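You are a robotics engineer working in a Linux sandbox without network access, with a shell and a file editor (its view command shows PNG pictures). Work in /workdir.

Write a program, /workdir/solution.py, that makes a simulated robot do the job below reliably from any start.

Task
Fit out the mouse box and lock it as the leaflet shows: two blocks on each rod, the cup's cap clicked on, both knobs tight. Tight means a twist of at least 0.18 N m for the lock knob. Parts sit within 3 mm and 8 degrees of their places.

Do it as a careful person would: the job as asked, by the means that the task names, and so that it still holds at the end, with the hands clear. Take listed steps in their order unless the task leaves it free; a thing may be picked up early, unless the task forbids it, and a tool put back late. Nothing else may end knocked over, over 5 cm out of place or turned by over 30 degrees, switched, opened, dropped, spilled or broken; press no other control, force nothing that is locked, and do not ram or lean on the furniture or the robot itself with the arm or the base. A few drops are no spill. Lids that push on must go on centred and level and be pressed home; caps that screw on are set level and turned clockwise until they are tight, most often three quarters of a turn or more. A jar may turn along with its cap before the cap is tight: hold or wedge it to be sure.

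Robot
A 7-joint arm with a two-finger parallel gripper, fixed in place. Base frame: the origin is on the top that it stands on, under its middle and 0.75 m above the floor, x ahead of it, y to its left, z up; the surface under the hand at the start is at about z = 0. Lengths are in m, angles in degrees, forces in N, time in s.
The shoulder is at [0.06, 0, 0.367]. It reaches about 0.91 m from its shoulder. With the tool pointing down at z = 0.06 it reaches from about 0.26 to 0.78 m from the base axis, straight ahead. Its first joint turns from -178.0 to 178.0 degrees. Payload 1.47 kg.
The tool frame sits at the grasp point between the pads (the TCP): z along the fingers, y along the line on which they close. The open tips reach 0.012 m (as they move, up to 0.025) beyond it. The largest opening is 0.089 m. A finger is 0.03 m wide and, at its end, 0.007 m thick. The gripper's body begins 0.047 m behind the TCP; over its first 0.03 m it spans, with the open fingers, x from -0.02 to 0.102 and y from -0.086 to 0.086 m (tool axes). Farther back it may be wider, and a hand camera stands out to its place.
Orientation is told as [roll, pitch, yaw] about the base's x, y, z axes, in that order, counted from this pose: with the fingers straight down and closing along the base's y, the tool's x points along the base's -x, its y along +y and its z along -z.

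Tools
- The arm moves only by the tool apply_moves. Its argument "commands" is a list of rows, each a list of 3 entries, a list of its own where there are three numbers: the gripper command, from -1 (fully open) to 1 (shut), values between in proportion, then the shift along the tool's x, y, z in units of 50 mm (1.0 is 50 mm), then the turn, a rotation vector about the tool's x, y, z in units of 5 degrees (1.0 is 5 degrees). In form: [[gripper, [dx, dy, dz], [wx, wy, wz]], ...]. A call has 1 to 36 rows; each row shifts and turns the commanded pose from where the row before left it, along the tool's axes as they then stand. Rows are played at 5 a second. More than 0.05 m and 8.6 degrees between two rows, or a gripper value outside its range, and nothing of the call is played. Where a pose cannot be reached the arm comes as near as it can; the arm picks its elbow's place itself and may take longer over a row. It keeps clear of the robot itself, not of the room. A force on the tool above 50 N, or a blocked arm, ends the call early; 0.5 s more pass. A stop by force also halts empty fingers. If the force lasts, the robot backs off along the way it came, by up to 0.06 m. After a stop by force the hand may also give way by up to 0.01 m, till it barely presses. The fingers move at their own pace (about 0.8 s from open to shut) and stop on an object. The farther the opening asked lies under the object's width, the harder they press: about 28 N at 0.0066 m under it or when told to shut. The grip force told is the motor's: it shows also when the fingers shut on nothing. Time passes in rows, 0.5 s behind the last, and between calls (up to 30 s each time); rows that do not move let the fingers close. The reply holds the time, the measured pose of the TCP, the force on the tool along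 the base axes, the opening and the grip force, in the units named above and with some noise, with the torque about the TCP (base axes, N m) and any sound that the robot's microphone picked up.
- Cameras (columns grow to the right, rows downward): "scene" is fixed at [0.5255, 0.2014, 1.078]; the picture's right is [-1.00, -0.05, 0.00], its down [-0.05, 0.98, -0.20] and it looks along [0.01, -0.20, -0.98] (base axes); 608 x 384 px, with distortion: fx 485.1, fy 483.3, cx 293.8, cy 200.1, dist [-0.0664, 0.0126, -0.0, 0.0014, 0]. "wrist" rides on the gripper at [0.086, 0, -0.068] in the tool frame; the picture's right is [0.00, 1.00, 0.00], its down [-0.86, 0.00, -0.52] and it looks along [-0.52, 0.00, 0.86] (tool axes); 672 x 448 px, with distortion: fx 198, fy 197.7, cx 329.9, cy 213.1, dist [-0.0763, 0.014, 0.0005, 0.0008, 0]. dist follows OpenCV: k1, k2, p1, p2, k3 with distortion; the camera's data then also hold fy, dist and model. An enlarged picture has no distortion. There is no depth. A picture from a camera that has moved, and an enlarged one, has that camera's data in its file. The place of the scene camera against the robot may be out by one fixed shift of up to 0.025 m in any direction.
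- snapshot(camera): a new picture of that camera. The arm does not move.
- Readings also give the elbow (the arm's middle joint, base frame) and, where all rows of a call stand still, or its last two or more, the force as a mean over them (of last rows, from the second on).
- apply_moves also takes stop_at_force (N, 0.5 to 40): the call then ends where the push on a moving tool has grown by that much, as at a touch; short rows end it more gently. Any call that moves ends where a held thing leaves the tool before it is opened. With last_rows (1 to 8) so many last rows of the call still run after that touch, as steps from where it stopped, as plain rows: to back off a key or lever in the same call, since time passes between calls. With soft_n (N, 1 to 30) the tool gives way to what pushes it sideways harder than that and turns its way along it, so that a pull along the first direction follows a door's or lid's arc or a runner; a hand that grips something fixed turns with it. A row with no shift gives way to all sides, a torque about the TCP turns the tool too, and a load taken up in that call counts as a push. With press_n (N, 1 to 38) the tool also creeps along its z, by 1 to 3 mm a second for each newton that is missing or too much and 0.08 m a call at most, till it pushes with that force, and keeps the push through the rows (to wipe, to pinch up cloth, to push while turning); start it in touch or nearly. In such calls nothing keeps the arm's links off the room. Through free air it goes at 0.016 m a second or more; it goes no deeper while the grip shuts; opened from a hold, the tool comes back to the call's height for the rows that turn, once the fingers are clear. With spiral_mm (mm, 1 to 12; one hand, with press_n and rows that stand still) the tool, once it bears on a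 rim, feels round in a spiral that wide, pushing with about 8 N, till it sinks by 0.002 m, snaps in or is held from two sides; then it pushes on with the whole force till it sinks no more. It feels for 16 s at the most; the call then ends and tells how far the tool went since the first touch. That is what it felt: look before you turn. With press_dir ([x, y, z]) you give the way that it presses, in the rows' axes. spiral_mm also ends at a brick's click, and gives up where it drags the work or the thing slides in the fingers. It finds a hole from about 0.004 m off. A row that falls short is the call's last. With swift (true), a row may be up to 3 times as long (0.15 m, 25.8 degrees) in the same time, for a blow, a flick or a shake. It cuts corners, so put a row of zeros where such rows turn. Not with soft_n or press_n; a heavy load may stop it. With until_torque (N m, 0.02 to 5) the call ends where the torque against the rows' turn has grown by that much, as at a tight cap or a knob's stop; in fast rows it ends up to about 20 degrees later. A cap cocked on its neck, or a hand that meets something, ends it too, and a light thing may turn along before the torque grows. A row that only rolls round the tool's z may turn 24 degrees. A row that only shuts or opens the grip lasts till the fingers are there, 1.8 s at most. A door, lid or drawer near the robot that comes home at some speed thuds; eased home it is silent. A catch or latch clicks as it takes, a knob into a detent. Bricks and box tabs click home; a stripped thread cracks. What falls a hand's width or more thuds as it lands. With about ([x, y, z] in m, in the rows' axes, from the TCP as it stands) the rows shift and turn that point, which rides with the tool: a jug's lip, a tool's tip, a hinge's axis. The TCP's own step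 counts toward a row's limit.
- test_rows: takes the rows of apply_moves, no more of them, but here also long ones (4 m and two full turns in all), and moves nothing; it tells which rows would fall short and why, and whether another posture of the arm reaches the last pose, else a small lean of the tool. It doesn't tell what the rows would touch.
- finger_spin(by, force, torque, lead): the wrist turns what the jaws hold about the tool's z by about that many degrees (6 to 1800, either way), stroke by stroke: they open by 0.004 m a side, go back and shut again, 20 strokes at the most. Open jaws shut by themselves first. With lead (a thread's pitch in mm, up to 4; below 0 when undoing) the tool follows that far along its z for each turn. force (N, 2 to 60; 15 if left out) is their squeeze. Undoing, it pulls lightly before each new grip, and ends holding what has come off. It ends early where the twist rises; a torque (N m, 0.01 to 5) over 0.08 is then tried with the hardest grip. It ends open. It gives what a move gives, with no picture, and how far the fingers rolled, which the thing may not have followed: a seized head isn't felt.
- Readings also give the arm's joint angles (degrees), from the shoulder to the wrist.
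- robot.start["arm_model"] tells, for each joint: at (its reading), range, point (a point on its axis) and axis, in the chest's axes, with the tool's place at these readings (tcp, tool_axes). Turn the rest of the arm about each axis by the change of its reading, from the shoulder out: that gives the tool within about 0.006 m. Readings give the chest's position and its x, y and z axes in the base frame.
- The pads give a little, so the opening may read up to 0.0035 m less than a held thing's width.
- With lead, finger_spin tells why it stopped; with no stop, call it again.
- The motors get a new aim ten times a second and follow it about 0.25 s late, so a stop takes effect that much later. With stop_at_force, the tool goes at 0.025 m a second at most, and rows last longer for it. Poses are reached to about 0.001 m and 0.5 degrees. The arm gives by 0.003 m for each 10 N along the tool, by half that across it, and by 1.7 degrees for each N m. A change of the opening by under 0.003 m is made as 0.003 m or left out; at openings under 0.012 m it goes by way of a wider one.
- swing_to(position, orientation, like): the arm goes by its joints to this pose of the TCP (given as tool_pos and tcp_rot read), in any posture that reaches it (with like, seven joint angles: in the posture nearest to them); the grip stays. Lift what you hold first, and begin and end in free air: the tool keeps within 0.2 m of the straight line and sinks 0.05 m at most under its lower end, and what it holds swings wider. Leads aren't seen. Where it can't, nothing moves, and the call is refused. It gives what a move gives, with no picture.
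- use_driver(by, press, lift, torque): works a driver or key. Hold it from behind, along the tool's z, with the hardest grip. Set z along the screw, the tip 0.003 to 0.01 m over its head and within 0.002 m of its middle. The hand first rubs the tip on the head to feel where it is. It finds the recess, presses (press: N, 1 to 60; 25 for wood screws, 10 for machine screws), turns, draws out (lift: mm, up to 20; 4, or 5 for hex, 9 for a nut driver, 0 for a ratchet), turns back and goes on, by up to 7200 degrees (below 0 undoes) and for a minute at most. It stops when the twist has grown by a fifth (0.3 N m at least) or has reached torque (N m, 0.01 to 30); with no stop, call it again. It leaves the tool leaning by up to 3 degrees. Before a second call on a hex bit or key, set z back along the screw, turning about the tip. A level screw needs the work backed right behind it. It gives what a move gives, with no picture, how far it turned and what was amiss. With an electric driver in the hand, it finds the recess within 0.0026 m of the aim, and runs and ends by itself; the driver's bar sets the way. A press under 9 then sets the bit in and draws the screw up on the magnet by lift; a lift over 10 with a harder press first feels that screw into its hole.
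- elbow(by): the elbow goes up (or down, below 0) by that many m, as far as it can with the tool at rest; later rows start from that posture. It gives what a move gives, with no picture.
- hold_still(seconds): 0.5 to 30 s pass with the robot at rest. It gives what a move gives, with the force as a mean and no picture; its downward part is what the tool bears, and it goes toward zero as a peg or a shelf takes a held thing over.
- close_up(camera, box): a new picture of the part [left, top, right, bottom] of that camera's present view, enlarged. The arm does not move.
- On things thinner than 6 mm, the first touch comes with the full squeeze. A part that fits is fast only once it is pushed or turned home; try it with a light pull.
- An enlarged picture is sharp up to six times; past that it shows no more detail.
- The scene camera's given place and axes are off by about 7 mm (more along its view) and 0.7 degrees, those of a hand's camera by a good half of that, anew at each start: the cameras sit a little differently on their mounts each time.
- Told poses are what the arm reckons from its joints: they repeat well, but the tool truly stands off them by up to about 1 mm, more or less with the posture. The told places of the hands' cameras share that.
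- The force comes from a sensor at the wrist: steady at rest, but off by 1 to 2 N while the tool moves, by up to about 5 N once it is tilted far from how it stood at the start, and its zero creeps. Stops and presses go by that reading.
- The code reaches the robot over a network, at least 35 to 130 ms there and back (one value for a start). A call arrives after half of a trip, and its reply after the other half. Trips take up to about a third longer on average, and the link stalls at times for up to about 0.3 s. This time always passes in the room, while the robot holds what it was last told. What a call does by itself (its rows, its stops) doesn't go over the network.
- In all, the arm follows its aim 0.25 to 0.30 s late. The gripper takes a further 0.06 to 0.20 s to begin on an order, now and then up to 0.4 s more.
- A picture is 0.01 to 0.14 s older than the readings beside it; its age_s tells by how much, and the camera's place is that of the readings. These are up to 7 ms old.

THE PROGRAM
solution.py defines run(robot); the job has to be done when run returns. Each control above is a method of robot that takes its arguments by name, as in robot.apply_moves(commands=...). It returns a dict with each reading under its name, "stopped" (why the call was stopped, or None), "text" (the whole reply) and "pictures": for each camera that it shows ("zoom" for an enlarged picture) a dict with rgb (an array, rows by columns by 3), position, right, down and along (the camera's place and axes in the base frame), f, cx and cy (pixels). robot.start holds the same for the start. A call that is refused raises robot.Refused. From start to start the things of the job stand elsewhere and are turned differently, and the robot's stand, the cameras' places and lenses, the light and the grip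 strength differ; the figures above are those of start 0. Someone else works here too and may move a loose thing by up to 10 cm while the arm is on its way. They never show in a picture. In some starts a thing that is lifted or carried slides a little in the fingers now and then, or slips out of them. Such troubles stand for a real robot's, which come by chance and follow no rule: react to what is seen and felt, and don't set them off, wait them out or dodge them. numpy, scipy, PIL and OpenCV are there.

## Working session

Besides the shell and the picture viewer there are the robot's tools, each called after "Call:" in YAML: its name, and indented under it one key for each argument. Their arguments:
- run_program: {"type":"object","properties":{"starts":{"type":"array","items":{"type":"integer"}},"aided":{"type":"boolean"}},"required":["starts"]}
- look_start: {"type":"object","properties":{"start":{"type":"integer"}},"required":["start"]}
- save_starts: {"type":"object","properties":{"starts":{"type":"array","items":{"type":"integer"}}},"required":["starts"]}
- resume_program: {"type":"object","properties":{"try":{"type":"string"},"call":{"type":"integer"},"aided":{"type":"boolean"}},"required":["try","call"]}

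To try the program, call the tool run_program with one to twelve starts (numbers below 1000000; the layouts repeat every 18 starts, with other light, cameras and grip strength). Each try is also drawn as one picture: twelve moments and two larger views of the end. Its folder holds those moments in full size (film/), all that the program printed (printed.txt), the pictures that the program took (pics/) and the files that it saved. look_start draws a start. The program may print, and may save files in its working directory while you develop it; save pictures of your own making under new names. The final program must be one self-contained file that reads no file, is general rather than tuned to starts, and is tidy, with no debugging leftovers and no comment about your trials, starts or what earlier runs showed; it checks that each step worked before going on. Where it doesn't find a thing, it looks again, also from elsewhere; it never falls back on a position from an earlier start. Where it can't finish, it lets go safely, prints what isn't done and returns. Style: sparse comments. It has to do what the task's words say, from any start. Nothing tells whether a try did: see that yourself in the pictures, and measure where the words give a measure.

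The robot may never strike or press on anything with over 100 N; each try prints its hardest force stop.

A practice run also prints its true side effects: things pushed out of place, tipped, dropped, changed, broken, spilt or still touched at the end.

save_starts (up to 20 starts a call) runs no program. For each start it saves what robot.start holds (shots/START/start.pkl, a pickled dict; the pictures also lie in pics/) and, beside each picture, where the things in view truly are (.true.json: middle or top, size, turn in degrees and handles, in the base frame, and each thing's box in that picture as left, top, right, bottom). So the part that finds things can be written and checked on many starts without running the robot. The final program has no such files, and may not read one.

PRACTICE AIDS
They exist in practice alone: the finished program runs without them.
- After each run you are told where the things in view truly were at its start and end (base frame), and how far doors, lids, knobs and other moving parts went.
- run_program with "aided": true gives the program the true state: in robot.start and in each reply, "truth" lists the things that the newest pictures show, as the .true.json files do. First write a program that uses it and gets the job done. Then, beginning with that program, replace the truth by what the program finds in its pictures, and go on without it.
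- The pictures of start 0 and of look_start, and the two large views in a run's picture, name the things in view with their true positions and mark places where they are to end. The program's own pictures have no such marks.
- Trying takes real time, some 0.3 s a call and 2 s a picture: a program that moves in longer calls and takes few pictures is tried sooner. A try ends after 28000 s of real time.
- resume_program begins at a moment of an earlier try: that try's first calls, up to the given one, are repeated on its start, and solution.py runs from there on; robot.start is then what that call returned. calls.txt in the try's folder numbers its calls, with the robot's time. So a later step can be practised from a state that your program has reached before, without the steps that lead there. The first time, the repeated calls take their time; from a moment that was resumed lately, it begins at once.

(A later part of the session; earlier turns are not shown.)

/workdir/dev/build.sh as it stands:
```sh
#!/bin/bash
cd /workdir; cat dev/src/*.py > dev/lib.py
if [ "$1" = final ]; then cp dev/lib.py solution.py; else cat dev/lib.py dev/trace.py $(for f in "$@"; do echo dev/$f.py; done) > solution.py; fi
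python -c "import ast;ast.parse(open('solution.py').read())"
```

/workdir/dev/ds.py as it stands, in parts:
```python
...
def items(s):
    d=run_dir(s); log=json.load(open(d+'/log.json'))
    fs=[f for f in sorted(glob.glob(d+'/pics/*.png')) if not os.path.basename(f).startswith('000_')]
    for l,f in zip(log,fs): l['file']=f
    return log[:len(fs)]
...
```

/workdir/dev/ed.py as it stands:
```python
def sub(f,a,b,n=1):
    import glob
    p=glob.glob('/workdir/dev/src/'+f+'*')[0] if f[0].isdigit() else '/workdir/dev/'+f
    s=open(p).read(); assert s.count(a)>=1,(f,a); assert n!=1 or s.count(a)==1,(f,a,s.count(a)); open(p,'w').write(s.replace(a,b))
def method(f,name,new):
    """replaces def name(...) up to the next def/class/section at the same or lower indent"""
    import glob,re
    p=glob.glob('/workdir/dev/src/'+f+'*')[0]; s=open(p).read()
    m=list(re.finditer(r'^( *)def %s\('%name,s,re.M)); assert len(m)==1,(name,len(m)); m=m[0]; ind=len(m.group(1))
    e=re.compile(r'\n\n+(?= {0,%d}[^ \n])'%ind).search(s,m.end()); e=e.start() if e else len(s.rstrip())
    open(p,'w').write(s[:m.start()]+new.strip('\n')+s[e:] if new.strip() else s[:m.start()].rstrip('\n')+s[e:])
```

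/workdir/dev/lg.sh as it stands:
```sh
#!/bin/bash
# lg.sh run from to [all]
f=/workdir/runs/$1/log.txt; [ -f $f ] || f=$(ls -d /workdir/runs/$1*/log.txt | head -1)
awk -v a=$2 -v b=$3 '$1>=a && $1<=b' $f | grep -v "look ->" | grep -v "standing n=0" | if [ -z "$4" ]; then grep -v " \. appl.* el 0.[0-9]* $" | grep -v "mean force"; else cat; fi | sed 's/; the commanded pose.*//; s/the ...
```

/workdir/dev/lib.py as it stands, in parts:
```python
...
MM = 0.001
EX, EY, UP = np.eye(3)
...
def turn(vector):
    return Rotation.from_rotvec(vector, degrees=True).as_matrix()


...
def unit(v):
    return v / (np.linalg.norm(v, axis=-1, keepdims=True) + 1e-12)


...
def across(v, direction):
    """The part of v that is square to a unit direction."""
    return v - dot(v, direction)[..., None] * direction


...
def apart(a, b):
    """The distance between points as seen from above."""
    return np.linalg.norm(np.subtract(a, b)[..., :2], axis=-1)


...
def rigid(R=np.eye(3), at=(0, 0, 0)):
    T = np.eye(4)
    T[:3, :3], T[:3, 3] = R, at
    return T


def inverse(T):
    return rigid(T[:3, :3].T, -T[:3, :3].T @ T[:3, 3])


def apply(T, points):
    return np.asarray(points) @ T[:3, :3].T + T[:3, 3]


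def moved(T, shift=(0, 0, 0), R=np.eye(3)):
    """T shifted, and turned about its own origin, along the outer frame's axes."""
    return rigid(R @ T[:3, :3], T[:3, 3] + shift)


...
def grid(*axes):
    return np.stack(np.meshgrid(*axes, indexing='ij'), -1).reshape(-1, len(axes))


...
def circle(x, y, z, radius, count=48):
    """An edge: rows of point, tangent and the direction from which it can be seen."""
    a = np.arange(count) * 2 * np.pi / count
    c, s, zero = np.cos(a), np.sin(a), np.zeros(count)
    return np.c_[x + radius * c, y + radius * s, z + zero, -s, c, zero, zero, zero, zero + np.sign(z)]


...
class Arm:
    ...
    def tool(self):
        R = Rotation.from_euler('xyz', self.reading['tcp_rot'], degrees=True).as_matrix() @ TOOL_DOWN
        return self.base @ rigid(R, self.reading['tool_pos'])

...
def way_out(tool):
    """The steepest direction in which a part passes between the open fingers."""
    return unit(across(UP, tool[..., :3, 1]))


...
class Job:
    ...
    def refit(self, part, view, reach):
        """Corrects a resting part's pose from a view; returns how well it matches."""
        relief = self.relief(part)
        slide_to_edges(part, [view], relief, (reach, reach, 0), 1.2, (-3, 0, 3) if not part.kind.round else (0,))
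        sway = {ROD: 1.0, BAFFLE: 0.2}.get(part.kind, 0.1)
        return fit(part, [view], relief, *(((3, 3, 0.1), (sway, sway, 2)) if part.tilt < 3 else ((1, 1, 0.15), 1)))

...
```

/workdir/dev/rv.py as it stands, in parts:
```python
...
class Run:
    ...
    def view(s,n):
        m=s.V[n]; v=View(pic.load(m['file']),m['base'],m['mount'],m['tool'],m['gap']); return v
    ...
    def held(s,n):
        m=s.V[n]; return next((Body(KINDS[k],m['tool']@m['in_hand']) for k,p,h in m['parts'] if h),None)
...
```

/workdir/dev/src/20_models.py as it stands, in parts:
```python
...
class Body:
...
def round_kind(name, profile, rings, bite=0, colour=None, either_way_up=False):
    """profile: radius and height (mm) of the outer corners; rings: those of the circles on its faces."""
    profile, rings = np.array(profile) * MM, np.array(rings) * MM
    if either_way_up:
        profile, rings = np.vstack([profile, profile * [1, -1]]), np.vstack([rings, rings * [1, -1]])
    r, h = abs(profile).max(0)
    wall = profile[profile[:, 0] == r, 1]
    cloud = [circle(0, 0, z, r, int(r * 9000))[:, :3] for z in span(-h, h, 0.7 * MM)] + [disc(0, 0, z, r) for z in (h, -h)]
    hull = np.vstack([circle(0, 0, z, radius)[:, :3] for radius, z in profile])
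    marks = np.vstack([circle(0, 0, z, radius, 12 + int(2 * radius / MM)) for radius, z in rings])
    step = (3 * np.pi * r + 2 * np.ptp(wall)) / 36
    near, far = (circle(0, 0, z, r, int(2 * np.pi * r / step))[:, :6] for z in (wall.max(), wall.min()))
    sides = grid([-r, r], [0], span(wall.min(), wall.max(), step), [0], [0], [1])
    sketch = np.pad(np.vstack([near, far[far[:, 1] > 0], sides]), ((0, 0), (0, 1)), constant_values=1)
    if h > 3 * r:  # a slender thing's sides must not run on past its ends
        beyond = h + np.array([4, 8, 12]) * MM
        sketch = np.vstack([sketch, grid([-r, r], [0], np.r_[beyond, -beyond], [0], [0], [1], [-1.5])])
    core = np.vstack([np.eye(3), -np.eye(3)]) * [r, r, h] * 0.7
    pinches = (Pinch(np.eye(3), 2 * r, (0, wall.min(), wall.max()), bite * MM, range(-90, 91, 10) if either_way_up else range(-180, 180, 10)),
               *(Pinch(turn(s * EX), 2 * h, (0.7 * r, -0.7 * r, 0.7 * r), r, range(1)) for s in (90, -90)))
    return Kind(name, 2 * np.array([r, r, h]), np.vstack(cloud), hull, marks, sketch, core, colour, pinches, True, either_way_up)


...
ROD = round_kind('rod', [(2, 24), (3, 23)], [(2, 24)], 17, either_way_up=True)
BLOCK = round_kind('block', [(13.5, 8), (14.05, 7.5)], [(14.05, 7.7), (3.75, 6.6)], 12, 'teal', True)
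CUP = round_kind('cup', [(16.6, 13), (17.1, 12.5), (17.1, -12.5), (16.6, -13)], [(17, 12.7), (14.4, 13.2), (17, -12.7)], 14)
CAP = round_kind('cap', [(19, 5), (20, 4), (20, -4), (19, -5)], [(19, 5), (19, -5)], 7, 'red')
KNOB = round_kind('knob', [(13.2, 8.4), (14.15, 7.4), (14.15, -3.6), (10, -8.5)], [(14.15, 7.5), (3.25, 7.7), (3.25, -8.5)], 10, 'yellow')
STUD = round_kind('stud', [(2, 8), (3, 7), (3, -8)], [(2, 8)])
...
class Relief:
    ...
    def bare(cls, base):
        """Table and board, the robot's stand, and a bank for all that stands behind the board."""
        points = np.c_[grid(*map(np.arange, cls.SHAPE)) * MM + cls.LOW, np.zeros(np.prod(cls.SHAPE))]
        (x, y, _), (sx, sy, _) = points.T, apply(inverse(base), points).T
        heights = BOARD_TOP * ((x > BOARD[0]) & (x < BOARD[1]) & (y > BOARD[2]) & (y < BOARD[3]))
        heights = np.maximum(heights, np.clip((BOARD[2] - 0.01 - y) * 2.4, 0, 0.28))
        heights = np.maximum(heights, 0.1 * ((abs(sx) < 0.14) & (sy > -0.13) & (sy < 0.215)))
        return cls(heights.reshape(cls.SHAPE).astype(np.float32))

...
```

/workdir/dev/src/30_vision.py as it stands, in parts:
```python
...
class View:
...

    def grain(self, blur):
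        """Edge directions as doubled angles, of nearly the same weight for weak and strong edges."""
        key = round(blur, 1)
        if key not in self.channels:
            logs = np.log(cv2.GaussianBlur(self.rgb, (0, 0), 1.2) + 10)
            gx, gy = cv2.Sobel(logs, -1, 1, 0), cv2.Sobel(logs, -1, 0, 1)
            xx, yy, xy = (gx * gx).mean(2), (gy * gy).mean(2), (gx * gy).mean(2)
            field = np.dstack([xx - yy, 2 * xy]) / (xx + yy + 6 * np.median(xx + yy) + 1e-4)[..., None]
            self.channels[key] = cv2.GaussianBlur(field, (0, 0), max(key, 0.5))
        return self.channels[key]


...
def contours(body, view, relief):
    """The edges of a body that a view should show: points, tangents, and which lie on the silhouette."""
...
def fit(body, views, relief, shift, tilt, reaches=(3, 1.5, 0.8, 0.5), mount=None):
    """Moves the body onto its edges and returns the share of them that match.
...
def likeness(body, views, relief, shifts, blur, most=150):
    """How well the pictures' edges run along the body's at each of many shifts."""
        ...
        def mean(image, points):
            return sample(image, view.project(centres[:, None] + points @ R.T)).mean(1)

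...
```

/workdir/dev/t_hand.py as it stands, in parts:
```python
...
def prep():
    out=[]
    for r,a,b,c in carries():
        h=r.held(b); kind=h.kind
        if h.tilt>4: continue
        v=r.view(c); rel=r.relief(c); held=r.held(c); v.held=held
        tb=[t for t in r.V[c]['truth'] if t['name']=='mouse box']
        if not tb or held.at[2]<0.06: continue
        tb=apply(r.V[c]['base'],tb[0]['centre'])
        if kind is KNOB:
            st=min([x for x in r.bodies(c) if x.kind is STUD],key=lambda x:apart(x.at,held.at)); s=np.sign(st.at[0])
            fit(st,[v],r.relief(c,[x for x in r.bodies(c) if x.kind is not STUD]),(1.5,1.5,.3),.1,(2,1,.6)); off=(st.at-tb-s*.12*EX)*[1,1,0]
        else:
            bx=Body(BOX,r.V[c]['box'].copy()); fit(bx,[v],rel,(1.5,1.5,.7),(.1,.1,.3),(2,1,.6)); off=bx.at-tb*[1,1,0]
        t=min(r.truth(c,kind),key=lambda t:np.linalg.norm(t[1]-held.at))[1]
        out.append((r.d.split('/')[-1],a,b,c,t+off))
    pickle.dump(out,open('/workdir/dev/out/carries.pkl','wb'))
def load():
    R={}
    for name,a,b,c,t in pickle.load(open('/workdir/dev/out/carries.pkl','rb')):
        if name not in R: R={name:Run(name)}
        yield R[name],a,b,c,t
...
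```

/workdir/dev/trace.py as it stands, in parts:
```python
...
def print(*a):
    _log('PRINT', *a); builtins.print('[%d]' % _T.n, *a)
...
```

```bash
cd /workdir; ls runs/015_start19; cat runs/015_start19/printed.txt | head; W=200 dev/lg.sh 015_start18 312 316 all
```

```text
calls.txt
film
film.png
log.txt
pics
printed.txt
solution.py
views.pkl
[382] the knob is not where it was put
[435] The box is fitted out and locked.
calls 435 pics 85 cpu 123
312  103   look_in_hand -> 0.73 hand [ 0.1  0.7 22.2] axis [-11.    0.1 -56.2] knob [-350.1  -39.7   13.5] tilt 0.8 err [-1.6  0.   0.7] tilt 0
313  103   . apply 4  [-346.3  -39.9   50.8] F [-0.2, -0.8, 0.2] gap 27.1 J [-41, 11, -7, 166, -16, 13, -12] el 0.65 
313  103  deliver knob
314  103   . apply 29  [122.8   4.  151.5] F [-0.3, -0.4, 0.2] gap 26.9 J [-18, 50, 15, 72, -24, 66, -47] el 0.52 
315  103   look_in_hand -> 0.19 hand [ 0.1  0.7 22.2] axis [-11.    0.1 -56.2] knob [120.8   0.2 129.7] tilt 0.5 err [-1.8 -4.1 -6. ] tilt 1
315  103   mouth -> [-1.  -1.4  0. ]
315  103   set_down [121.9   2.1 115.5]
316  103    . apply 1  [121.4   1.4 143.7] F [-0.1, -0.5, 0.4] gap 26.9 J [-19, 51, 15, 73, -23, 65, -48] el 0.51 
```

```bash
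cd /workdir; cat > /tmp/e.py <<'E'
import sys; sys.path.insert(0,'/workdir/dev')
from ed import *
method('30','grain','''
    def grain(self, blur):
        """Edge directions as doubled angles, of nearly the same weight for weak and strong edges."""
        if 'grain' not in self.channels:
            logs = np.log(cv2.GaussianBlur(self.rgb, (0, 0), 1.2) + 10)
            gx, gy = cv2.Sobel(logs, -1, 1, 0), cv2.Sobel(logs, -1, 0, 1)
            xx, yy, xy = (gx * gx).mean(2), (gy * gy).mean(2), (gx * gy).mean(2)
            self.channels['grain'] = np.dstack([xx - yy, 2 * xy]) / (xx + yy + 6 * np.median(xx + yy) + 1e-4)[..., None]
        return cv2.GaussianBlur(self.channels['grain'], (0, 0), float(np.clip(blur, 0.5, 20)))
''')
sub('20','''        points = np.c_[grid(*map(np.arange, cls.SHAPE)) * MM + cls.LOW, np.zeros(np.prod(cls.SHAPE))]
        (x, y, _), (sx, sy, _) = points.T, apply(inverse(base), points).T
''','''        x, y = (np.float32(cells * MM + low) for cells, low in zip(np.ogrid[:cls.SHAPE[0], :cls.SHAPE[1]], cls.LOW))
        sx, sy = (a * x + b * y + c for a, b, _, c in inverse(base)[:2])
''')
sub('20','return cls(heights.reshape(cls.SHAPE).astype(np.float32))','return cls(heights.astype(np.float32))')
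sub('20',"[(13.5, 8), (14.05, 7.5)], [(14.05, 7.7), (3.75, 6.6)]","[(13.5, 8), (14.07, 7.5)], [(14.05, 7.8), (3.75, 6.7)]")
sub('20',"[(16.6, 13), (17.1, 12.5), (17.1, -12.5), (16.6, -13)], [(17, 12.7), (14.4, 13.2), (17, -12.7)]","[(16.8, 13), (17.1, 12.4), (17.1, -12.2), (16.6, -13)], [(17.05, 12.9), (14.4, 12.7), (17, -12.7)]")
sub('20',"[(19, 5), (20, 4), (20, -4), (19, -5)], [(19, 5), (19, -5)]","[(19.2, 5), (19.95, 4.2), (19.95, -4.6), (19.5, -5)], [(18.9, 5), (19, -5)]")
sub('20',"[(13.2, 8.4), (14.15, 7.4), (14.15, -3.6), (10, -8.5)], [(14.15, 7.5), (3.25, 7.7), (3.25, -8.5)]","[(13.55, 8.5), (14, 8), (14, -2.8), (6, -8.5)], [(14, 8.5), (3.25, 8.5), (3.25, -8.5)]")
method('60','look_in_hand','''
    def look_in_hand(self, view, may_have_slid):
        """Measures the held part, which shifts as the fingers close and may slide later; tells whether it was made out."""
        part, relief, side = self.held, self.relief(), view.tool[:3, 1]
        part.pose = view.tool @ self.in_hand.pose
        if len(contours(part, view, relief)[0]) < 30:
            return True
        sight, pads = unit(across(part.at - view.eye, side)), apply(view.tool, 0.015 * UP)
        axes, trials = np.c_[sight, side, np.cross(sight, side)], [(0, part.pose)]
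        if may_have_slid:
            trials += [(doubt + 0.002 * abs(slide), moved(part.pose, slide * MM * direction))
                       for doubt, direction in ((0.08, way_out(view.tool)), (0.12, axes[:, 2])) for slide in range(-15, 13, 3)]
            trials += [(0.15, rigid(turn(by * side), pads) @ moved(part.pose, -pads)) for by in (-14, -7, 7, 14)]
        depth, results = 0.4 if part.kind is ROD else 2 if may_have_slid else 1, []
        for doubt, pose in trials:
            view.held = Body(part.kind, pose)
            tilt = (0.5, 1.5, 1.5) if doubt or not may_have_slid else 0.3
            quality = fit(view.held, [view], relief, axes * (depth, 1, 1), view.tool[:3, :3] * tilt, (2, 1.5, 1, 0.5))
            results.append((quality - doubt, view.held.pose))
            if quality > 0.9 and not doubt:
                break
        (quality, pose), view.held = max(results, key=lambda result: result[0]), part
        if quality > 0.35:
            part.pose, self.in_hand.pose = pose, inverse(view.tool) @ pose
        self.q = quality
        return quality > 0.35
''')
E
python /tmp/e.py; dev/build.sh; cat > dev/t_hand2.py <<'E'
from t_hand import *
rng=np.random.default_rng(0); res=collections.defaultdict(list); t0=time.time()
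for r,a,b,c,t in load():
    h=r.held(b); kind=h.kind; va,vb,vc=r.view(a),r.view(b),r.view(c)
    if len(sys.argv)>1 and kind.name not in sys.argv: continue
    bodies=r.bodies(a); p0=min([x for x in bodies if x.kind is kind],key=lambda x:apart(x.at,h.at)); rel=r.relief(a,[x for x in bodies if x is not p0]); relc=r.relief(c)
    j=Job.__new__(Job); j.q=-1; p=Body(kind,moved(p0.pose,(h.at-p0.at)*[1,1,0])); j.relief=lambda *a:rel; j.refit(p,va,3)
    j.held=vb.held=vc.held=p; j.in_hand=Body(kind,inverse(vb.tool)@p.pose); j.look_in_hand(vb,False); q0=j.q; j.relief=lambda *a:relc; P=j.in_hand.pose.copy()
    up=way_out(vc.tool); y=vc.tool[:3,1]; s=np.cross(y,up); out=[]
    for k in range(3):
        an=rng.uniform(0,6.28); d=np.array([np.cos(an),0,np.sin(an)])*rng.uniform(3,12)*MM*(k>0)
        if k==1: d=vc.tool[:3,:3].T@up*rng.uniform(3,12)*MM
        j.in_hand.pose=moved(P,d); j.look_in_hand(vc,True); e=(p.at-t)*1e3; e=np.array([e@s,e@y,e[2],p.tilt]); res[kind.name,k].append(np.r_[e,j.q]); out.append('%.2f %s'%(j.q,e.round(1)))
    if max(abs(res[kind.name,k][-1][:4]).max() for k in range(2+(kind is not ROD)))>2.5: print(r.d[-11:],c,kind.name,'%.2f'%q0,' | '.join(out))
for (kn,k),e in sorted(res.items()):
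    e=np.array(e); print(kn,k,len(e),'mean',e.mean(0),'sd',e.std(0),'max',abs(e).max(0),'qmin %.2f'%e[:,4].min())
print(time.time()-t0)
E
python dev/t_hand2.py
```

```text
/014_start7 64 baffle 0.90 0.90 [-0.7 -0.2  1.5  0.5] | 0.82 [-0.7 -0.2  1.6  0.8] | 0.71 [-6.9 -0.   5.3  0.5]
/014_start7 114 rod -1.00 1.00 [ 0.8 -0.   0.9  0.3] | 1.00 [0.2 1.1 6.  0.3] | 0.92 [ 2.8 -0.1 -1.3  1.1]
/014_start7 135 rod -1.00 0.79 [ 2.8 -1.1 -1.4  0.3] | 0.79 [ 3.4 -0.7  2.6  0.3] | 0.70 [-8.5 -0.4  8.3  0.4]
/014_start7 340 lid 0.94 0.95 [0.4 0.4 0.4 0.2] | 0.88 [0.3 0.2 0.4 0.2] | 0.74 [ 9.3 -0.6 -1.1  0.2]
/014_start2 63 baffle 0.83 0.96 [-0.4  0.8  0.7  1.2] | 0.88 [-0.5  0.7  1.3  0.1] | 0.80 [-5.3  0.9  3.6  1.2]
/014_start2 113 rod -1.00 0.75 [0.4 0.2 0.5 0.1] | 0.75 [ 0.6 -0.6 11.9  0.1] | 0.70 [-6.7  0.2 -1.9  0.3]
/014_start2 136 rod -1.00 0.70 [0.4 0.2 0.3 0.7] | 0.70 [-0.6  0.4  7.6  0.7] | 0.71 [ 0.1  0.3 -5.3  0.7]
/014_start2 296 lid 0.94 0.98 [-0.1 -0.   0.2  0.2] | 0.89 [-0.1 -0.1  0.2  0.2] | 0.66 [-8.4 -0.1  0.7  0.3]
/014_start2 317 knob 0.74 0.71 [-0.9  0.9  1.   0.7] | 0.65 [-0.9  0.8  1.   1. ] | 0.74 [-4.   0.7  2.3  0.6]
/014_start2 447 knob 0.74 0.77 [ 0.5 -0.8  0.2  1.1] | 0.69 [ 1.4 -0.7 -0.2  1.8] | 0.72 [-3.9 -0.9  2.   0.9]
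015_start18 64 baffle 0.71 0.87 [-0.5 -1.   1.6  0.2] | 0.77 [-0.6 -1.   1.9  0.8] | 0.68 [-7.7 -1.1  6.2  0.9]
015_start18 111 rod -1.00 0.74 [-2.   0.6  4.   1.1] | 0.74 [-2.3  0.6  4.3  1.3] | 0.74 [8.  0.3 1.2 0.2]
015_start18 157 block 0.90 0.84 [-0.  -0.5  1.9  0.4] | 0.77 [-0.4 -0.6  2.3  1.2] | 0.84 [-1.3 -0.6  2.9  2. ]
015_start18 259 cap 0.97 0.73 [-1.6  0.4  2.6  1.3] | 0.65 [-1.5  0.4  2.7  0.4] | 0.63 [-2.5  0.4  3.4  1.2]
015_start18 449 knob 0.87 0.75 [-2.5 -0.   2.   1.1] | 0.65 [-3.7 -0.   2.5  0.8] | 0.64 [-6.9  0.1  3.8  0.5]
015_start19 70 baffle 0.75 0.85 [-0.1  0.9  0.7  0.5] | 0.83 [-0.2  0.7  1.5  2.1] | 0.75 [-2.6  0.7  8.8 13.1]
015_start19 95 baffle 0.77 0.89 [ 0.6 -0.3  0.1  0.3] | 0.82 [ 0.6 -0.2  0.3  0.7] | 0.65 [ 7.7 -0.4 -4.2  0.3]
015_start19 118 rod -1.00 0.85 [ 0.5  0.5 -0.5  0.2] | 0.85 [0.4 1.4 8.6 0.1] | 0.85 [-4.6  1.4  9.3  0.1]
015_start19 139 rod -1.00 0.71 [-1.3  0.9 -3.7  0.7] | 0.71 [-1.3  1.3  9.8  0.1] | 0.71 [8.8 1.3 1.4 0.1]
015_start19 160 block 0.88 0.88 [-0.6 -0.3  0.1  0.7] | 0.78 [-0.6 -0.3  0.1  0.8] | 0.63 [ 6.  -0.3 -6.4  2.5]
015_start21 61 baffle 0.57 0.78 [-0.9 -0.8  3.3  1.4] | 0.79 [-0.9 -0.7  3.3  1.2] | 0.71 [-1.5 -0.7  0.4  9.4]
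015_start21 86 baffle 0.78 0.84 [-0.5 -0.3  1.6  0.1] | 0.84 [-0.5 -0.1  2.4  2.2] | 0.71 [-6.  -0.4  4.8  0.4]
015_start21 109 rod -1.00 0.75 [-0.4 -0.   1.1  0.3] | 0.75 [-1.5  0.6  9.3  0.3] | 0.62 [-6.7 -0.5  8.3  3.3]
015_start21 152 block 0.90 0.87 [-1.3  0.   1.   0.5] | 0.88 [-1.5  0.   1.2  0.5] | 0.62 [ 8.3  0.2 -5.   0.9]
015_start21 260 cap 0.94 0.88 [-1.9 -0.1  3.4  1.1] | 0.82 [-1.4 -0.1  2.9  0.3] | 0.81 [-1.1 -0.1  2.7  0.1]
015_start21 294 lid 0.79 0.89 [-0.6 -0.1 -0.1  0.1] | 0.79 [-0.5 -0.2 -0.   0.2] | 0.50 [-0.1  0.1 -2.2  2.7]
015_start22 138 rod -1.00 0.72 [-0.   0.4  1.2  0.3] | 0.72 [-1.   0.5  6.9  0.4] | 0.72 [4.9 0.5 6.3 0.4]
015_start22 161 block 0.90 0.90 [ 0.2 -0.4  1.4  0.2] | 0.78 [-0.3 -0.3  1.9  0.9] | 0.62 [ 4.8 -0.6 -3.8  7.8]
015_start22 224 block 0.94 0.94 [ 0.6 -0.6  0.9  0.4] | 0.84 [ 0.6 -0.6  0.9  0.5] | 0.61 [ 8.  -0.7 -5.1  1.6]
015_start23 108 rod -1.00 0.90 [ 0.6  0.2 -0.1  0.3] | 0.90 [0.3 1.3 7.  0.5] | 0.77 [ 3.1  0.2 -2.8  1.6]
015_start23 129 rod -1.00 0.88 [ 1.1 -0.3 -1.2  0.2] | 0.88 [1.3 0.5 5.3 0.3] | 0.88 [8.2 0.5 4.6 0.3]
015_start23 168 block 0.97 0.91 [ 0.3 -0.3 -0.5  0.4] | 0.82 [ 0.4 -0.3 -0.5  0.4] | 0.60 [10.5 -0.3 -7.8  1.6]
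015_start23 352 cap 0.68 0.87 [-1.3  0.4  1.3  1.4] | 0.86 [-1.3  0.4  1.3  1.4] | 0.46 [-12.4  -0.1   9.7   0.5]
015_start23 395 lid 0.95 0.97 [ 0.1 -1.3 -1.7  0.1] | 0.87 [ 0.1 -1.5 -1.7  0.2] | 0.54 [ 1.  -2.7  0.7  0.5]
015_start23 472 knob 0.93 0.88 [ 1.8  0.9 -0.2  0.6] | 0.81 [ 1.7  0.9 -0.1  0.5] | 0.89 [ 3.6  0.9 -1.3  0.7]
015_start26 130 rod -1.00 0.74 [-1.1 -0.2  2.1  1.9] | 0.74 [-0.8  1.   8.4  0.3] | 0.77 [ 4.2 -0.1 -3.3  1. ]
015_start28 70 baffle 0.82 0.90 [-0.1  0.4  1.9  0.7] | 0.87 [-0.1  0.4  2.2  0.6] | 0.73 [-2.7  0.3  3.4  0.6]
015_start28 93 baffle 0.85 0.92 [0.3 0.4 0.6 0.4] | 0.90 [0.4 0.4 0.2 1.1] | 0.77 [-3.1  0.5  3.   0.9]
015_start28 116 rod -1.00 0.82 [-0.  -0.   1.2  0.2] | 0.82 [-1.1  0.1 10.6  0.1] | 0.73 [-1.4  0.  -2.7 10. ]
015_start28 137 rod -1.00 0.93 [0.  0.6 1.4 0.5] | 0.93 [-0.9  0.5 10.5  0.5] | 0.82 [-3.4  0.7  4.   0.6]
015_start28 300 lid 0.97 0.99 [-0.5 -0.1  0.1  0.1] | 0.89 [-0.5  0.1  0.1  0.1] | 0.72 [-8.4 -0.7  0.2  0.6]
015_start28 361 knob 0.86 0.86 [ 1.4 -1.   0.2  0.6] | 0.78 [ 1.2 -1.   0.4  0.3] | 0.78 [ 2.7 -1.  -0.7  1.5]
baffle 0 18 mean [-0.24 -0.05  1.06  0.5   0.89] sd [0.45 0.55 0.94 0.33 0.06] max [0.86 1.02 3.26 1.38 1.  ] qmin 0.78
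baffle 1 18 mean [-0.32 -0.    1.51  1.08  0.85] sd [0.46 0.52 0.94 0.67 0.05] max [0.88 1.04 3.3  2.31 0.94] qmin 0.75
baffle 2 18 mean [-1.68 -0.01  2.15  1.92  0.8 ] sd [3.4  0.57 2.9  3.39 0.09] max [ 7.75  1.09  8.84 13.11  1.  ] qmin 0.65
block 0 35 mean [-0.15  0.02  0.78  0.36  0.9 ] sd [0.61 0.48 0.74 0.17 0.05] max [1.36 1.3  2.4  0.71 1.  ] qmin 0.83
block 1 35 mean [-0.29  0.02  0.91  0.64  0.82] sd [0.66 0.48 0.74 0.37 0.04] max [2.   1.3  2.28 2.14 0.88] qmin 0.76
block 2 35 mean [ 0.87  0.02 -0.03  1.01  0.78] sd [2.95 0.5  2.5  1.3  0.1 ] max [10.54  1.28  7.8   7.83  1.  ] qmin 0.53
cap 0 9 mean [-0.83  0.07  1.54  0.98  0.88] sd [0.77 0.39 0.95 0.42 0.08] max [1.87 0.79 3.4  1.44 0.98] qmin 0.73
cap 1 9 mean [-0.58  0.07  1.29  0.69  0.81] sd [0.84 0.39 1.   0.31 0.08] max [1.48 0.82 2.87 1.41 0.88] qmin 0.65
cap 2 9 mean [-1.48  0.03  1.87  1.03  0.71] sd [4.14 0.4  3.22 0.47 0.14] max [12.42  0.89  9.67  1.85  0.96] qmin 0.46
cup 0 8 mean [0.1  0.11 0.64 0.4  0.93] sd [0.45 0.46 0.72 0.14 0.03] max [0.73 1.04 1.54 0.67 0.96] qmin 0.86
cup 1 8 mean [0.14 0.11 0.6  0.5  0.84] sd [0.44 0.47 0.72 0.25 0.05] max [0.74 1.06 1.46 0.96 0.94] qmin 0.77
cup 2 8 mean [0.17 0.11 0.56 0.44 0.83] sd [0.41 0.47 0.71 0.18 0.05] max [0.89 1.06 1.77 0.84 0.92] qmin 0.77
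knob 0 16 mean [0.21 0.09 0.5  0.84 0.85] sd [1.1  0.61 0.74 0.39 0.07] max [2.51 1.12 2.01 2.06 0.94] qmin 0.71
knob 1 16 mean [0.04 0.09 0.62 0.81 0.79] sd [1.28 0.6  0.79 0.54 0.07] max [3.7  1.12 2.5  2.01 0.91] qmin 0.65
knob 2 16 mean [-0.2   0.07  0.58  0.9   0.79] sd [2.75 0.61 1.43 0.35 0.08] max [6.88 1.11 3.85 1.52 0.9 ] qmin 0.64
lid 0 8 mean [-0.16 -0.11  0.05  0.16  0.95] sd [0.63 0.49 0.81 0.04 0.03] max [1.12 1.32 1.74 0.21 0.99] qmin 0.89
lid 1 8 mean [-0.15 -0.08  0.03  0.21  0.86] sd [0.61 0.59 0.77 0.07 0.03] max [1.09 1.54 1.74 0.33 0.89] qmin 0.79
lid 2 8 mean [-0.91 -0.37 -0.03  0.64  0.71] sd [5.29 0.95 1.06 0.8  0.13] max [9.25 2.67 2.24 2.71 0.86] qmin 0.50
rod 0 19 mean [0.34 0.05 0.25 0.46 0.81] sd [1.02 0.48 1.61 0.42 0.08] max [2.77 1.08 3.97 1.91 1.  ] qmin 0.70
rod 1 19 mean [0.05 0.36 5.69 0.45 0.79] sd [1.29 0.66 4.13 0.32 0.08] max [ 3.36  1.38 11.92  1.31  1.  ] qmin 0.65
rod 2 19 mean [1.33 0.15 2.   1.98 0.76] sd [5.51 0.57 4.79 3.99 0.07] max [ 8.9   1.38  9.34 16.09  0.92] qmin 0.62
55.14041614532471
```

```bash
cd /workdir; cat > /tmp/e.py <<'E'
import sys; sys.path.insert(0,'/workdir/dev')
from ed import *
sub('20',"circle(0, 0, z, radius, 12 + int(2 * radius / MM))","circle(0, 0, z, radius, max(28, 12 + int(2 * radius / MM)))")
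method('60','look_in_hand','''
    def look_in_hand(self, view, may_have_slid):
        """Measures the held part, which shifts as the fingers close and may slide later; tells whether it was made out."""
        part, relief, side = self.held, self.relief(), view.tool[:3, 1]
        part.pose = view.tool @ self.in_hand.pose
        if len(contours(part, view, relief)[0]) < 20:
            return True
        sight, pads = unit(across(part.at - view.eye, side)), apply(view.tool, 0.015 * UP)
        axes, trials = np.c_[sight, side, np.cross(sight, side)], [(0, part.pose)]
        if may_have_slid:
            slides = [slide for slide in grid(range(-12, 13, 4), [0], range(-12, 13, 3)) @ axes.T if np.linalg.norm(slide) < 14]
            trials += [(0.06 + 0.002 * abs(slide[2]) + 0.008 * apart(slide, 0), moved(part.pose, slide * MM)) for slide in slides]
            trials += [(0.15, rigid(turn(by * side), pads) @ moved(part.pose, -pads)) for by in (-14, -7, 7, 14)]
        best = -1, part.pose
        for doubt, pose in sorted(trials, key=lambda trial: trial[0]):
            if best[0] < 0.97 - doubt:
                view.held = Body(part.kind, pose)
                shift = (0.3 if part.kind is ROD else 1.5 if doubt else 0.7, 1, 1)
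                tilt = (0.5, 1, 1.5) if doubt or not may_have_slid else 0.3
                quality = fit(view.held, [view], relief, axes * shift, view.tool[:3, :3] * tilt, (2, 1.5, 1, 0.5)) - doubt
                best = max(best, (quality, view.held.pose), key=lambda result: result[0])
        view.held = part
        if best[0] > 0.35:
            part.pose, self.in_hand.pose = best[1], inverse(view.tool) @ best[1]
        self.q = best[0]
        return best[0] > 0.35
''')
E
python /tmp/e.py; dev/build.sh; python dev/t_hand2.py
```

```text
/014_start7 135 rod 0.42 0.90 [ 3.4 -1.1 -2.1  0.4] | 0.87 [ 0.1 -0.9  1.4  1.1] | 0.81 [ 1.3 -1.   0.1  0.7]
/014_start7 158 rod 0.60 0.88 [ 0.7 -0.7 -0.4  0.3] | 0.86 [ 4.2 -0.9 -3.7  0.5] | 0.87 [ 5.2 -0.9 -0.9  0.9]
/014_start2 317 knob 0.74 0.70 [-0.5  0.8  0.8  0.9] | 0.69 [-3.6  0.7  2.1  0.3] | 0.72 [-4.9  0.8  2.8  0.4]
015_start18 64 baffle 0.80 0.85 [-0.5 -1.   1.8  1.5] | 0.86 [-0.5 -1.   1.6  1.4] | 0.83 [-0.8 -1.1  2.6  1.9]
015_start18 111 rod 0.53 0.89 [-0.5  0.7  2.3  0.1] | 0.85 [-2.3  0.6  4.3  1. ] | 0.81 [ 4.1  0.7 -2.5  2.1]
015_start18 134 rod 0.55 0.87 [ 2.6  0.2 -1.4  1.5] | 0.85 [ 3.5  0.2 -2.3  1.8] | 0.85 [ 8.   0.3 -5.7  0.9]
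015_start18 157 block 0.90 0.85 [ 0.2 -0.5  1.8  0.3] | 0.79 [-1.9 -0.6  3.3  1.6] | 0.82 [-1.4 -0.6  3.   1.4]
015_start18 259 cap 0.97 0.69 [-1.2  0.4  2.4  0.5] | 0.66 [-1.7  0.4  2.8  0.7] | 0.63 [-1.5  0.4  2.6  0.6]
015_start18 449 knob 0.90 0.80 [-1.4  0.   1.6  1.2] | 0.70 [-3.5 -0.   2.4  1.1] | 0.75 [-4.8 -0.   2.9  0.7]
015_start19 139 rod -1.00 0.73 [-6.4  0.8  5.5  1. ] | 0.76 [ 0.1  0.8 -0.   0.5] | 0.71 [ 7.2  0.6 -5.8  0.8]
015_start21 61 baffle 0.57 0.81 [-0.7 -0.6  3.2  0.9] | 0.80 [-0.6 -0.6  3.1  0.9] | 0.76 [-0.8 -0.6  3.4  0.8]
015_start21 109 rod 0.50 0.86 [-0.4 -0.1  1.1  0.7] | 0.79 [-2.2 -0.2  3.1  0.9] | 0.74 [-1.5 -0.1  2.4  0.7]
015_start21 260 cap 0.94 0.91 [-1.3 -0.1  2.7  1. ] | 0.84 [-1.4 -0.1  2.9  0.4] | 0.83 [-1.4 -0.1  3.   0.5]
015_start22 161 block 0.91 0.87 [ 0.6 -0.3  1.2  0.2] | 0.79 [ 0.  -0.3  1.6  0.5] | 0.76 [ 7.6 -0.3 -3.1  0.2]
015_start26 109 rod 0.55 0.84 [-0.5 -0.7  4.9  0.2] | 0.83 [ 3.4 -0.5 -1.4  1.4] | 0.77 [ 2.5 -0.5 -0.7  1.4]
015_start26 130 rod 0.57 0.83 [ 3.1 -0.1 -2.3  0.6] | 0.80 [ 0.2 -0.3  3.7  0.4] | 0.78 [ 1.3 -0.2 -0.4  0.4]
015_start28 116 rod 0.57 0.89 [ 2.5 -0.1 -1.7  1. ] | 0.84 [ 2.9 -0.1 -2.   1.1] | 0.86 [ 2.8 -0.1 -2.   1.1]
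baffle 0 18 mean [-0.2  -0.04  1.09  0.56  0.89] sd [0.46 0.51 0.94 0.36 0.06] max [0.79 1.01 3.2  1.48 1.  ] qmin 0.81
baffle 1 18 mean [-0.27 -0.01  1.31  0.78  0.86] sd [0.44 0.51 0.92 0.38 0.06] max [0.81 1.   3.09 1.42 0.96] qmin 0.73
baffle 2 18 mean [-0.31 -0.    1.33  0.86  0.85] sd [0.52 0.52 1.13 0.41 0.06] max [0.9  1.07 3.37 1.94 1.  ] qmin 0.76
block 0 35 mean [0.25 0.03 0.46 0.33 0.89] sd [0.64 0.48 0.78 0.17 0.05] max [1.58 1.27 1.97 0.84 0.98] qmin 0.77
block 1 35 mean [-0.39  0.02  1.01  0.47  0.83] sd [0.78 0.48 0.81 0.31 0.04] max [1.94 1.27 3.32 1.62 0.9 ] qmin 0.77
block 2 35 mean [0.05 0.03 0.7  0.51 0.81] sd [1.51 0.48 1.07 0.3  0.04] max [7.64 1.29 3.09 1.4  0.9 ] qmin 0.74
cap 0 9 mean [-0.4   0.08  1.1   0.84  0.87] sd [0.69 0.39 0.92 0.37 0.09] max [1.28 0.81 2.73 1.5  0.98] qmin 0.69
cap 1 9 mean [-0.66  0.07  1.4   0.78  0.82] sd [0.67 0.39 0.9  0.37 0.08] max [1.66 0.8  2.9  1.5  0.89] qmin 0.66
cap 2 9 mean [-0.41  0.07  1.12  0.75  0.79] sd [1.13 0.39 1.31 0.22 0.08] max [1.99 0.82 2.97 1.24 0.91] qmin 0.63
cup 0 8 mean [0.36 0.12 0.33 0.41 0.92] sd [0.49 0.47 0.71 0.15 0.02] max [1.19 1.05 1.43 0.71 0.95] qmin 0.89
cup 1 8 mean [0.19 0.11 0.58 0.48 0.86] sd [0.56 0.47 0.87 0.24 0.04] max [0.96 1.06 1.74 0.92 0.94] qmin 0.80
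cup 2 8 mean [0.19 0.11 0.52 0.53 0.82] sd [0.33 0.48 0.69 0.26 0.02] max [0.77 1.07 1.48 0.97 0.86] qmin 0.78
knob 0 16 mean [0.3  0.09 0.49 0.81 0.86] sd [0.89 0.6  0.73 0.36 0.07] max [1.79 1.13 1.64 1.8  0.94] qmin 0.70
knob 1 16 mean [-0.16  0.08  0.73  0.73  0.81] sd [1.55 0.59 0.87 0.52 0.06] max [3.55 1.12 2.39 1.67 0.9 ] qmin 0.69
knob 2 16 mean [-0.51  0.07  0.82  0.71  0.8 ] sd [2.07 0.61 1.06 0.4  0.05] max [4.92 1.13 2.91 1.78 0.89] qmin 0.72
lid 0 8 mean [-0.16 -0.12  0.06  0.16  0.95] sd [0.63 0.5  0.82 0.04 0.03] max [1.12 1.32 1.74 0.23 0.99] qmin 0.89
lid 1 8 mean [-0.15 -0.11  0.06  0.21  0.87] sd [0.61 0.56 0.8  0.06 0.03] max [1.09 1.47 1.72 0.36 0.91] qmin 0.82
lid 2 8 mean [-0.14 -0.1   0.05  0.2   0.84] sd [0.64 0.56 0.81 0.08 0.03] max [1.1  1.48 1.72 0.35 0.88] qmin 0.78
rod 0 19 mean [0.45 0.03 0.55 0.49 0.88] sd [2.   0.48 2.03 0.35 0.06] max [6.4  1.12 5.48 1.5  0.98] qmin 0.73
rod 1 19 mean [0.66 0.01 0.51 0.76 0.84] sd [1.87 0.46 2.06 0.48 0.04] max [4.24 0.92 4.27 1.8  0.93] qmin 0.76
rod 2 19 mean [ 2.36 -0.01 -1.    0.86  0.82] sd [3.   0.45 2.73 0.45 0.06] max [7.96 0.98 5.85 2.13 0.98] qmin 0.71
77.06673979759216
```

```bash
cd /workdir; cat > dev/t_k.py <<'E'
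from t_hand import *
for r,a,b,c,t in load():
    if r.held(c).kind is ROD:
        v=r.view(c); h=r.held(c); rel=r.relief(c); ax=v.tool[:3,:3]; up=way_out(v.tool); sight=unit(across(h.at-v.eye,ax[:,1])); A=np.c_[sight,ax[:,1],np.cross(sight,ax[:,1])]
        out=[]
        for s in range(-12,10,3):
            p=v.held=Body(ROD,moved(h.pose,s*MM*up)); q=fit(p,[v],rel,A*(.3,1,1),ax*.5,(2,1.5,1,.5)); l=likeness(p,[v],rel,np.zeros((1,3)),.1*MM)[0]
            out.append('%4.1f %.2f %.2f'%((p.at-t)[2]*1e3,q,l))
        print(r.d[-3:],c,' | '.join(out))
E
python dev/t_k.py
```

```text
rt7 114 -12.0 0.72 0.12 | -8.6 0.61 0.18 | -5.6 0.63 0.20 | -2.0 0.82 0.44 |  0.5 1.00 0.66 |  3.3 0.65 0.17 |  5.8 0.62 0.20 |  9.2 0.62 0.16
rt7 135 -15.9 0.74 0.19 | -12.6 0.56 0.17 | -9.9 0.76 0.21 | -7.1 0.75 0.15 | -3.8 0.77 0.41 | -1.4 0.95 0.63 |  2.0 0.80 0.25 |  4.8 0.65 0.18
rt7 158 -12.8 0.63 0.26 | -8.9 0.52 0.26 | -6.3 0.71 0.28 | -2.9 0.65 0.41 | -0.4 0.88 0.69 |  2.8 0.71 0.36 |  6.4 0.68 0.40 |  8.8 0.70 0.36
rt2 113 -12.0 0.73 0.06 | -8.4 0.67 0.08 | -5.4 0.81 0.14 | -2.1 0.71 0.10 |  0.6 0.90 0.60 |  3.3 0.60 0.01 |  6.7 0.35 0.05 |  9.1 0.40 0.01
rt2 136 -12.0 0.54 0.11 | -9.7 0.62 0.15 | -6.4 0.82 0.18 | -3.3 0.69 0.23 | -0.6 0.90 0.60 |  2.7 0.75 0.26 |  5.6 0.55 0.16 |  8.2 0.45 0.28
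t18 111 -11.1 0.64 0.18 | -7.8 0.60 0.13 | -4.9 0.55 0.17 | -0.9 0.68 0.36 |  1.5 0.84 0.60 |  4.5 0.70 0.20 |  7.4 0.72 0.16 |  9.8 0.50 0.08
t18 134 -11.6 0.70 0.14 | -8.5 0.75 0.19 | -5.8 0.79 0.26 | -1.8 0.78 0.47 |  0.6 0.80 0.70 |  3.7 0.78 0.35 |  6.6 0.72 0.46 |  9.4 0.60 0.13
t19 118 -12.9 0.63 0.01 | -9.7 0.63 0.03 | -6.4 0.83 0.19 | -2.9 0.73 0.33 | -0.5 1.00 0.68 |  2.7 0.65 0.17 |  5.0 0.42 0.11 |  8.5 0.47 -0.10
t19 139 -12.9 0.73 0.03 | -10.0 0.71 0.02 | -6.2 0.79 0.13 | -3.4 0.65 0.21 | -0.5 0.82 0.63 |  2.8 0.72 0.30 |  5.9 0.57 0.34 |  8.8 0.40 0.09
t21 109 -12.4 0.62 0.07 | -8.9 0.53 0.07 | -5.7 0.65 0.18 | -3.5 0.51 0.14 |  1.1 0.83 0.61 |  2.8 0.88 0.62 |  6.1 0.55 0.18 |  9.8 0.47 0.07
t21 130 -12.2 0.40 0.13 | -8.6 0.57 0.26 | -6.2 0.73 0.30 | -2.7 0.67 0.42 | -0.3 0.89 0.71 |  3.1 0.77 0.31 |  6.1 0.60 0.22 |  9.0 0.65 0.05
t22 117 -12.2 0.58 0.03 | -9.0 0.53 0.10 | -6.5 0.58 0.11 | -2.0 0.70 0.36 |  0.4 0.95 0.72 |  1.9 0.93 0.72 |  5.8 0.45 0.11 |  8.3 0.38 0.08
t22 138 -11.4 0.49 0.10 | -8.7 0.66 0.19 | -5.1 0.70 0.23 | -2.0 0.62 0.42 |  0.4 0.81 0.69 |  3.5 0.60 0.32 |  6.5 0.62 0.11 |  9.1 0.57 0.13
t23 108 -12.5 0.75 0.15 | -8.9 0.58 0.05 | -6.7 0.36 0.06 | -3.6 0.65 0.05 | -0.3 0.74 0.34 |  2.2 0.95 0.79 |  5.2 0.65 0.22 |  8.8 0.50 0.04
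t23 129 -13.5 0.38 0.03 | -10.1 0.63 0.18 | -7.3 0.59 0.12 | -3.5 0.83 0.30 | -1.2 0.98 0.67 |  1.9 0.68 0.27 |  4.4 0.60 0.39 |  7.7 0.30 0.03
t26 109 -6.9 0.60 0.23 | -2.3 0.78 0.49 |  0.1 0.73 0.63 |  1.7 0.78 0.67 |  4.9 0.65 0.41 |  8.6 0.71 0.27 | 11.4 0.55 0.21 | 15.4 0.53 0.20
t26 130 -13.1 0.64 0.14 | -9.4 0.65 0.15 | -6.7 0.69 0.22 | -2.9 0.58 0.43 | -0.4 0.87 0.76 |  2.6 0.83 0.40 |  5.3 0.75 0.48 |  8.2 0.42 0.14
t28 116 -12.2 0.63 0.08 | -8.3 0.83 0.17 | -5.6 0.75 0.13 | -2.0 0.76 0.39 |  0.4 0.87 0.64 |  3.7 0.75 0.25 |  6.5 0.60 0.15 |  8.9 0.45 0.05
t28 137 -11.9 0.86 0.16 | -8.5 0.75 0.15 | -5.2 0.75 0.24 | -2.2 0.64 0.32 |  0.7 0.96 0.66 |  3.8 0.88 0.25 |  6.3 0.65 0.16 |  9.8 0.47 0.21
```

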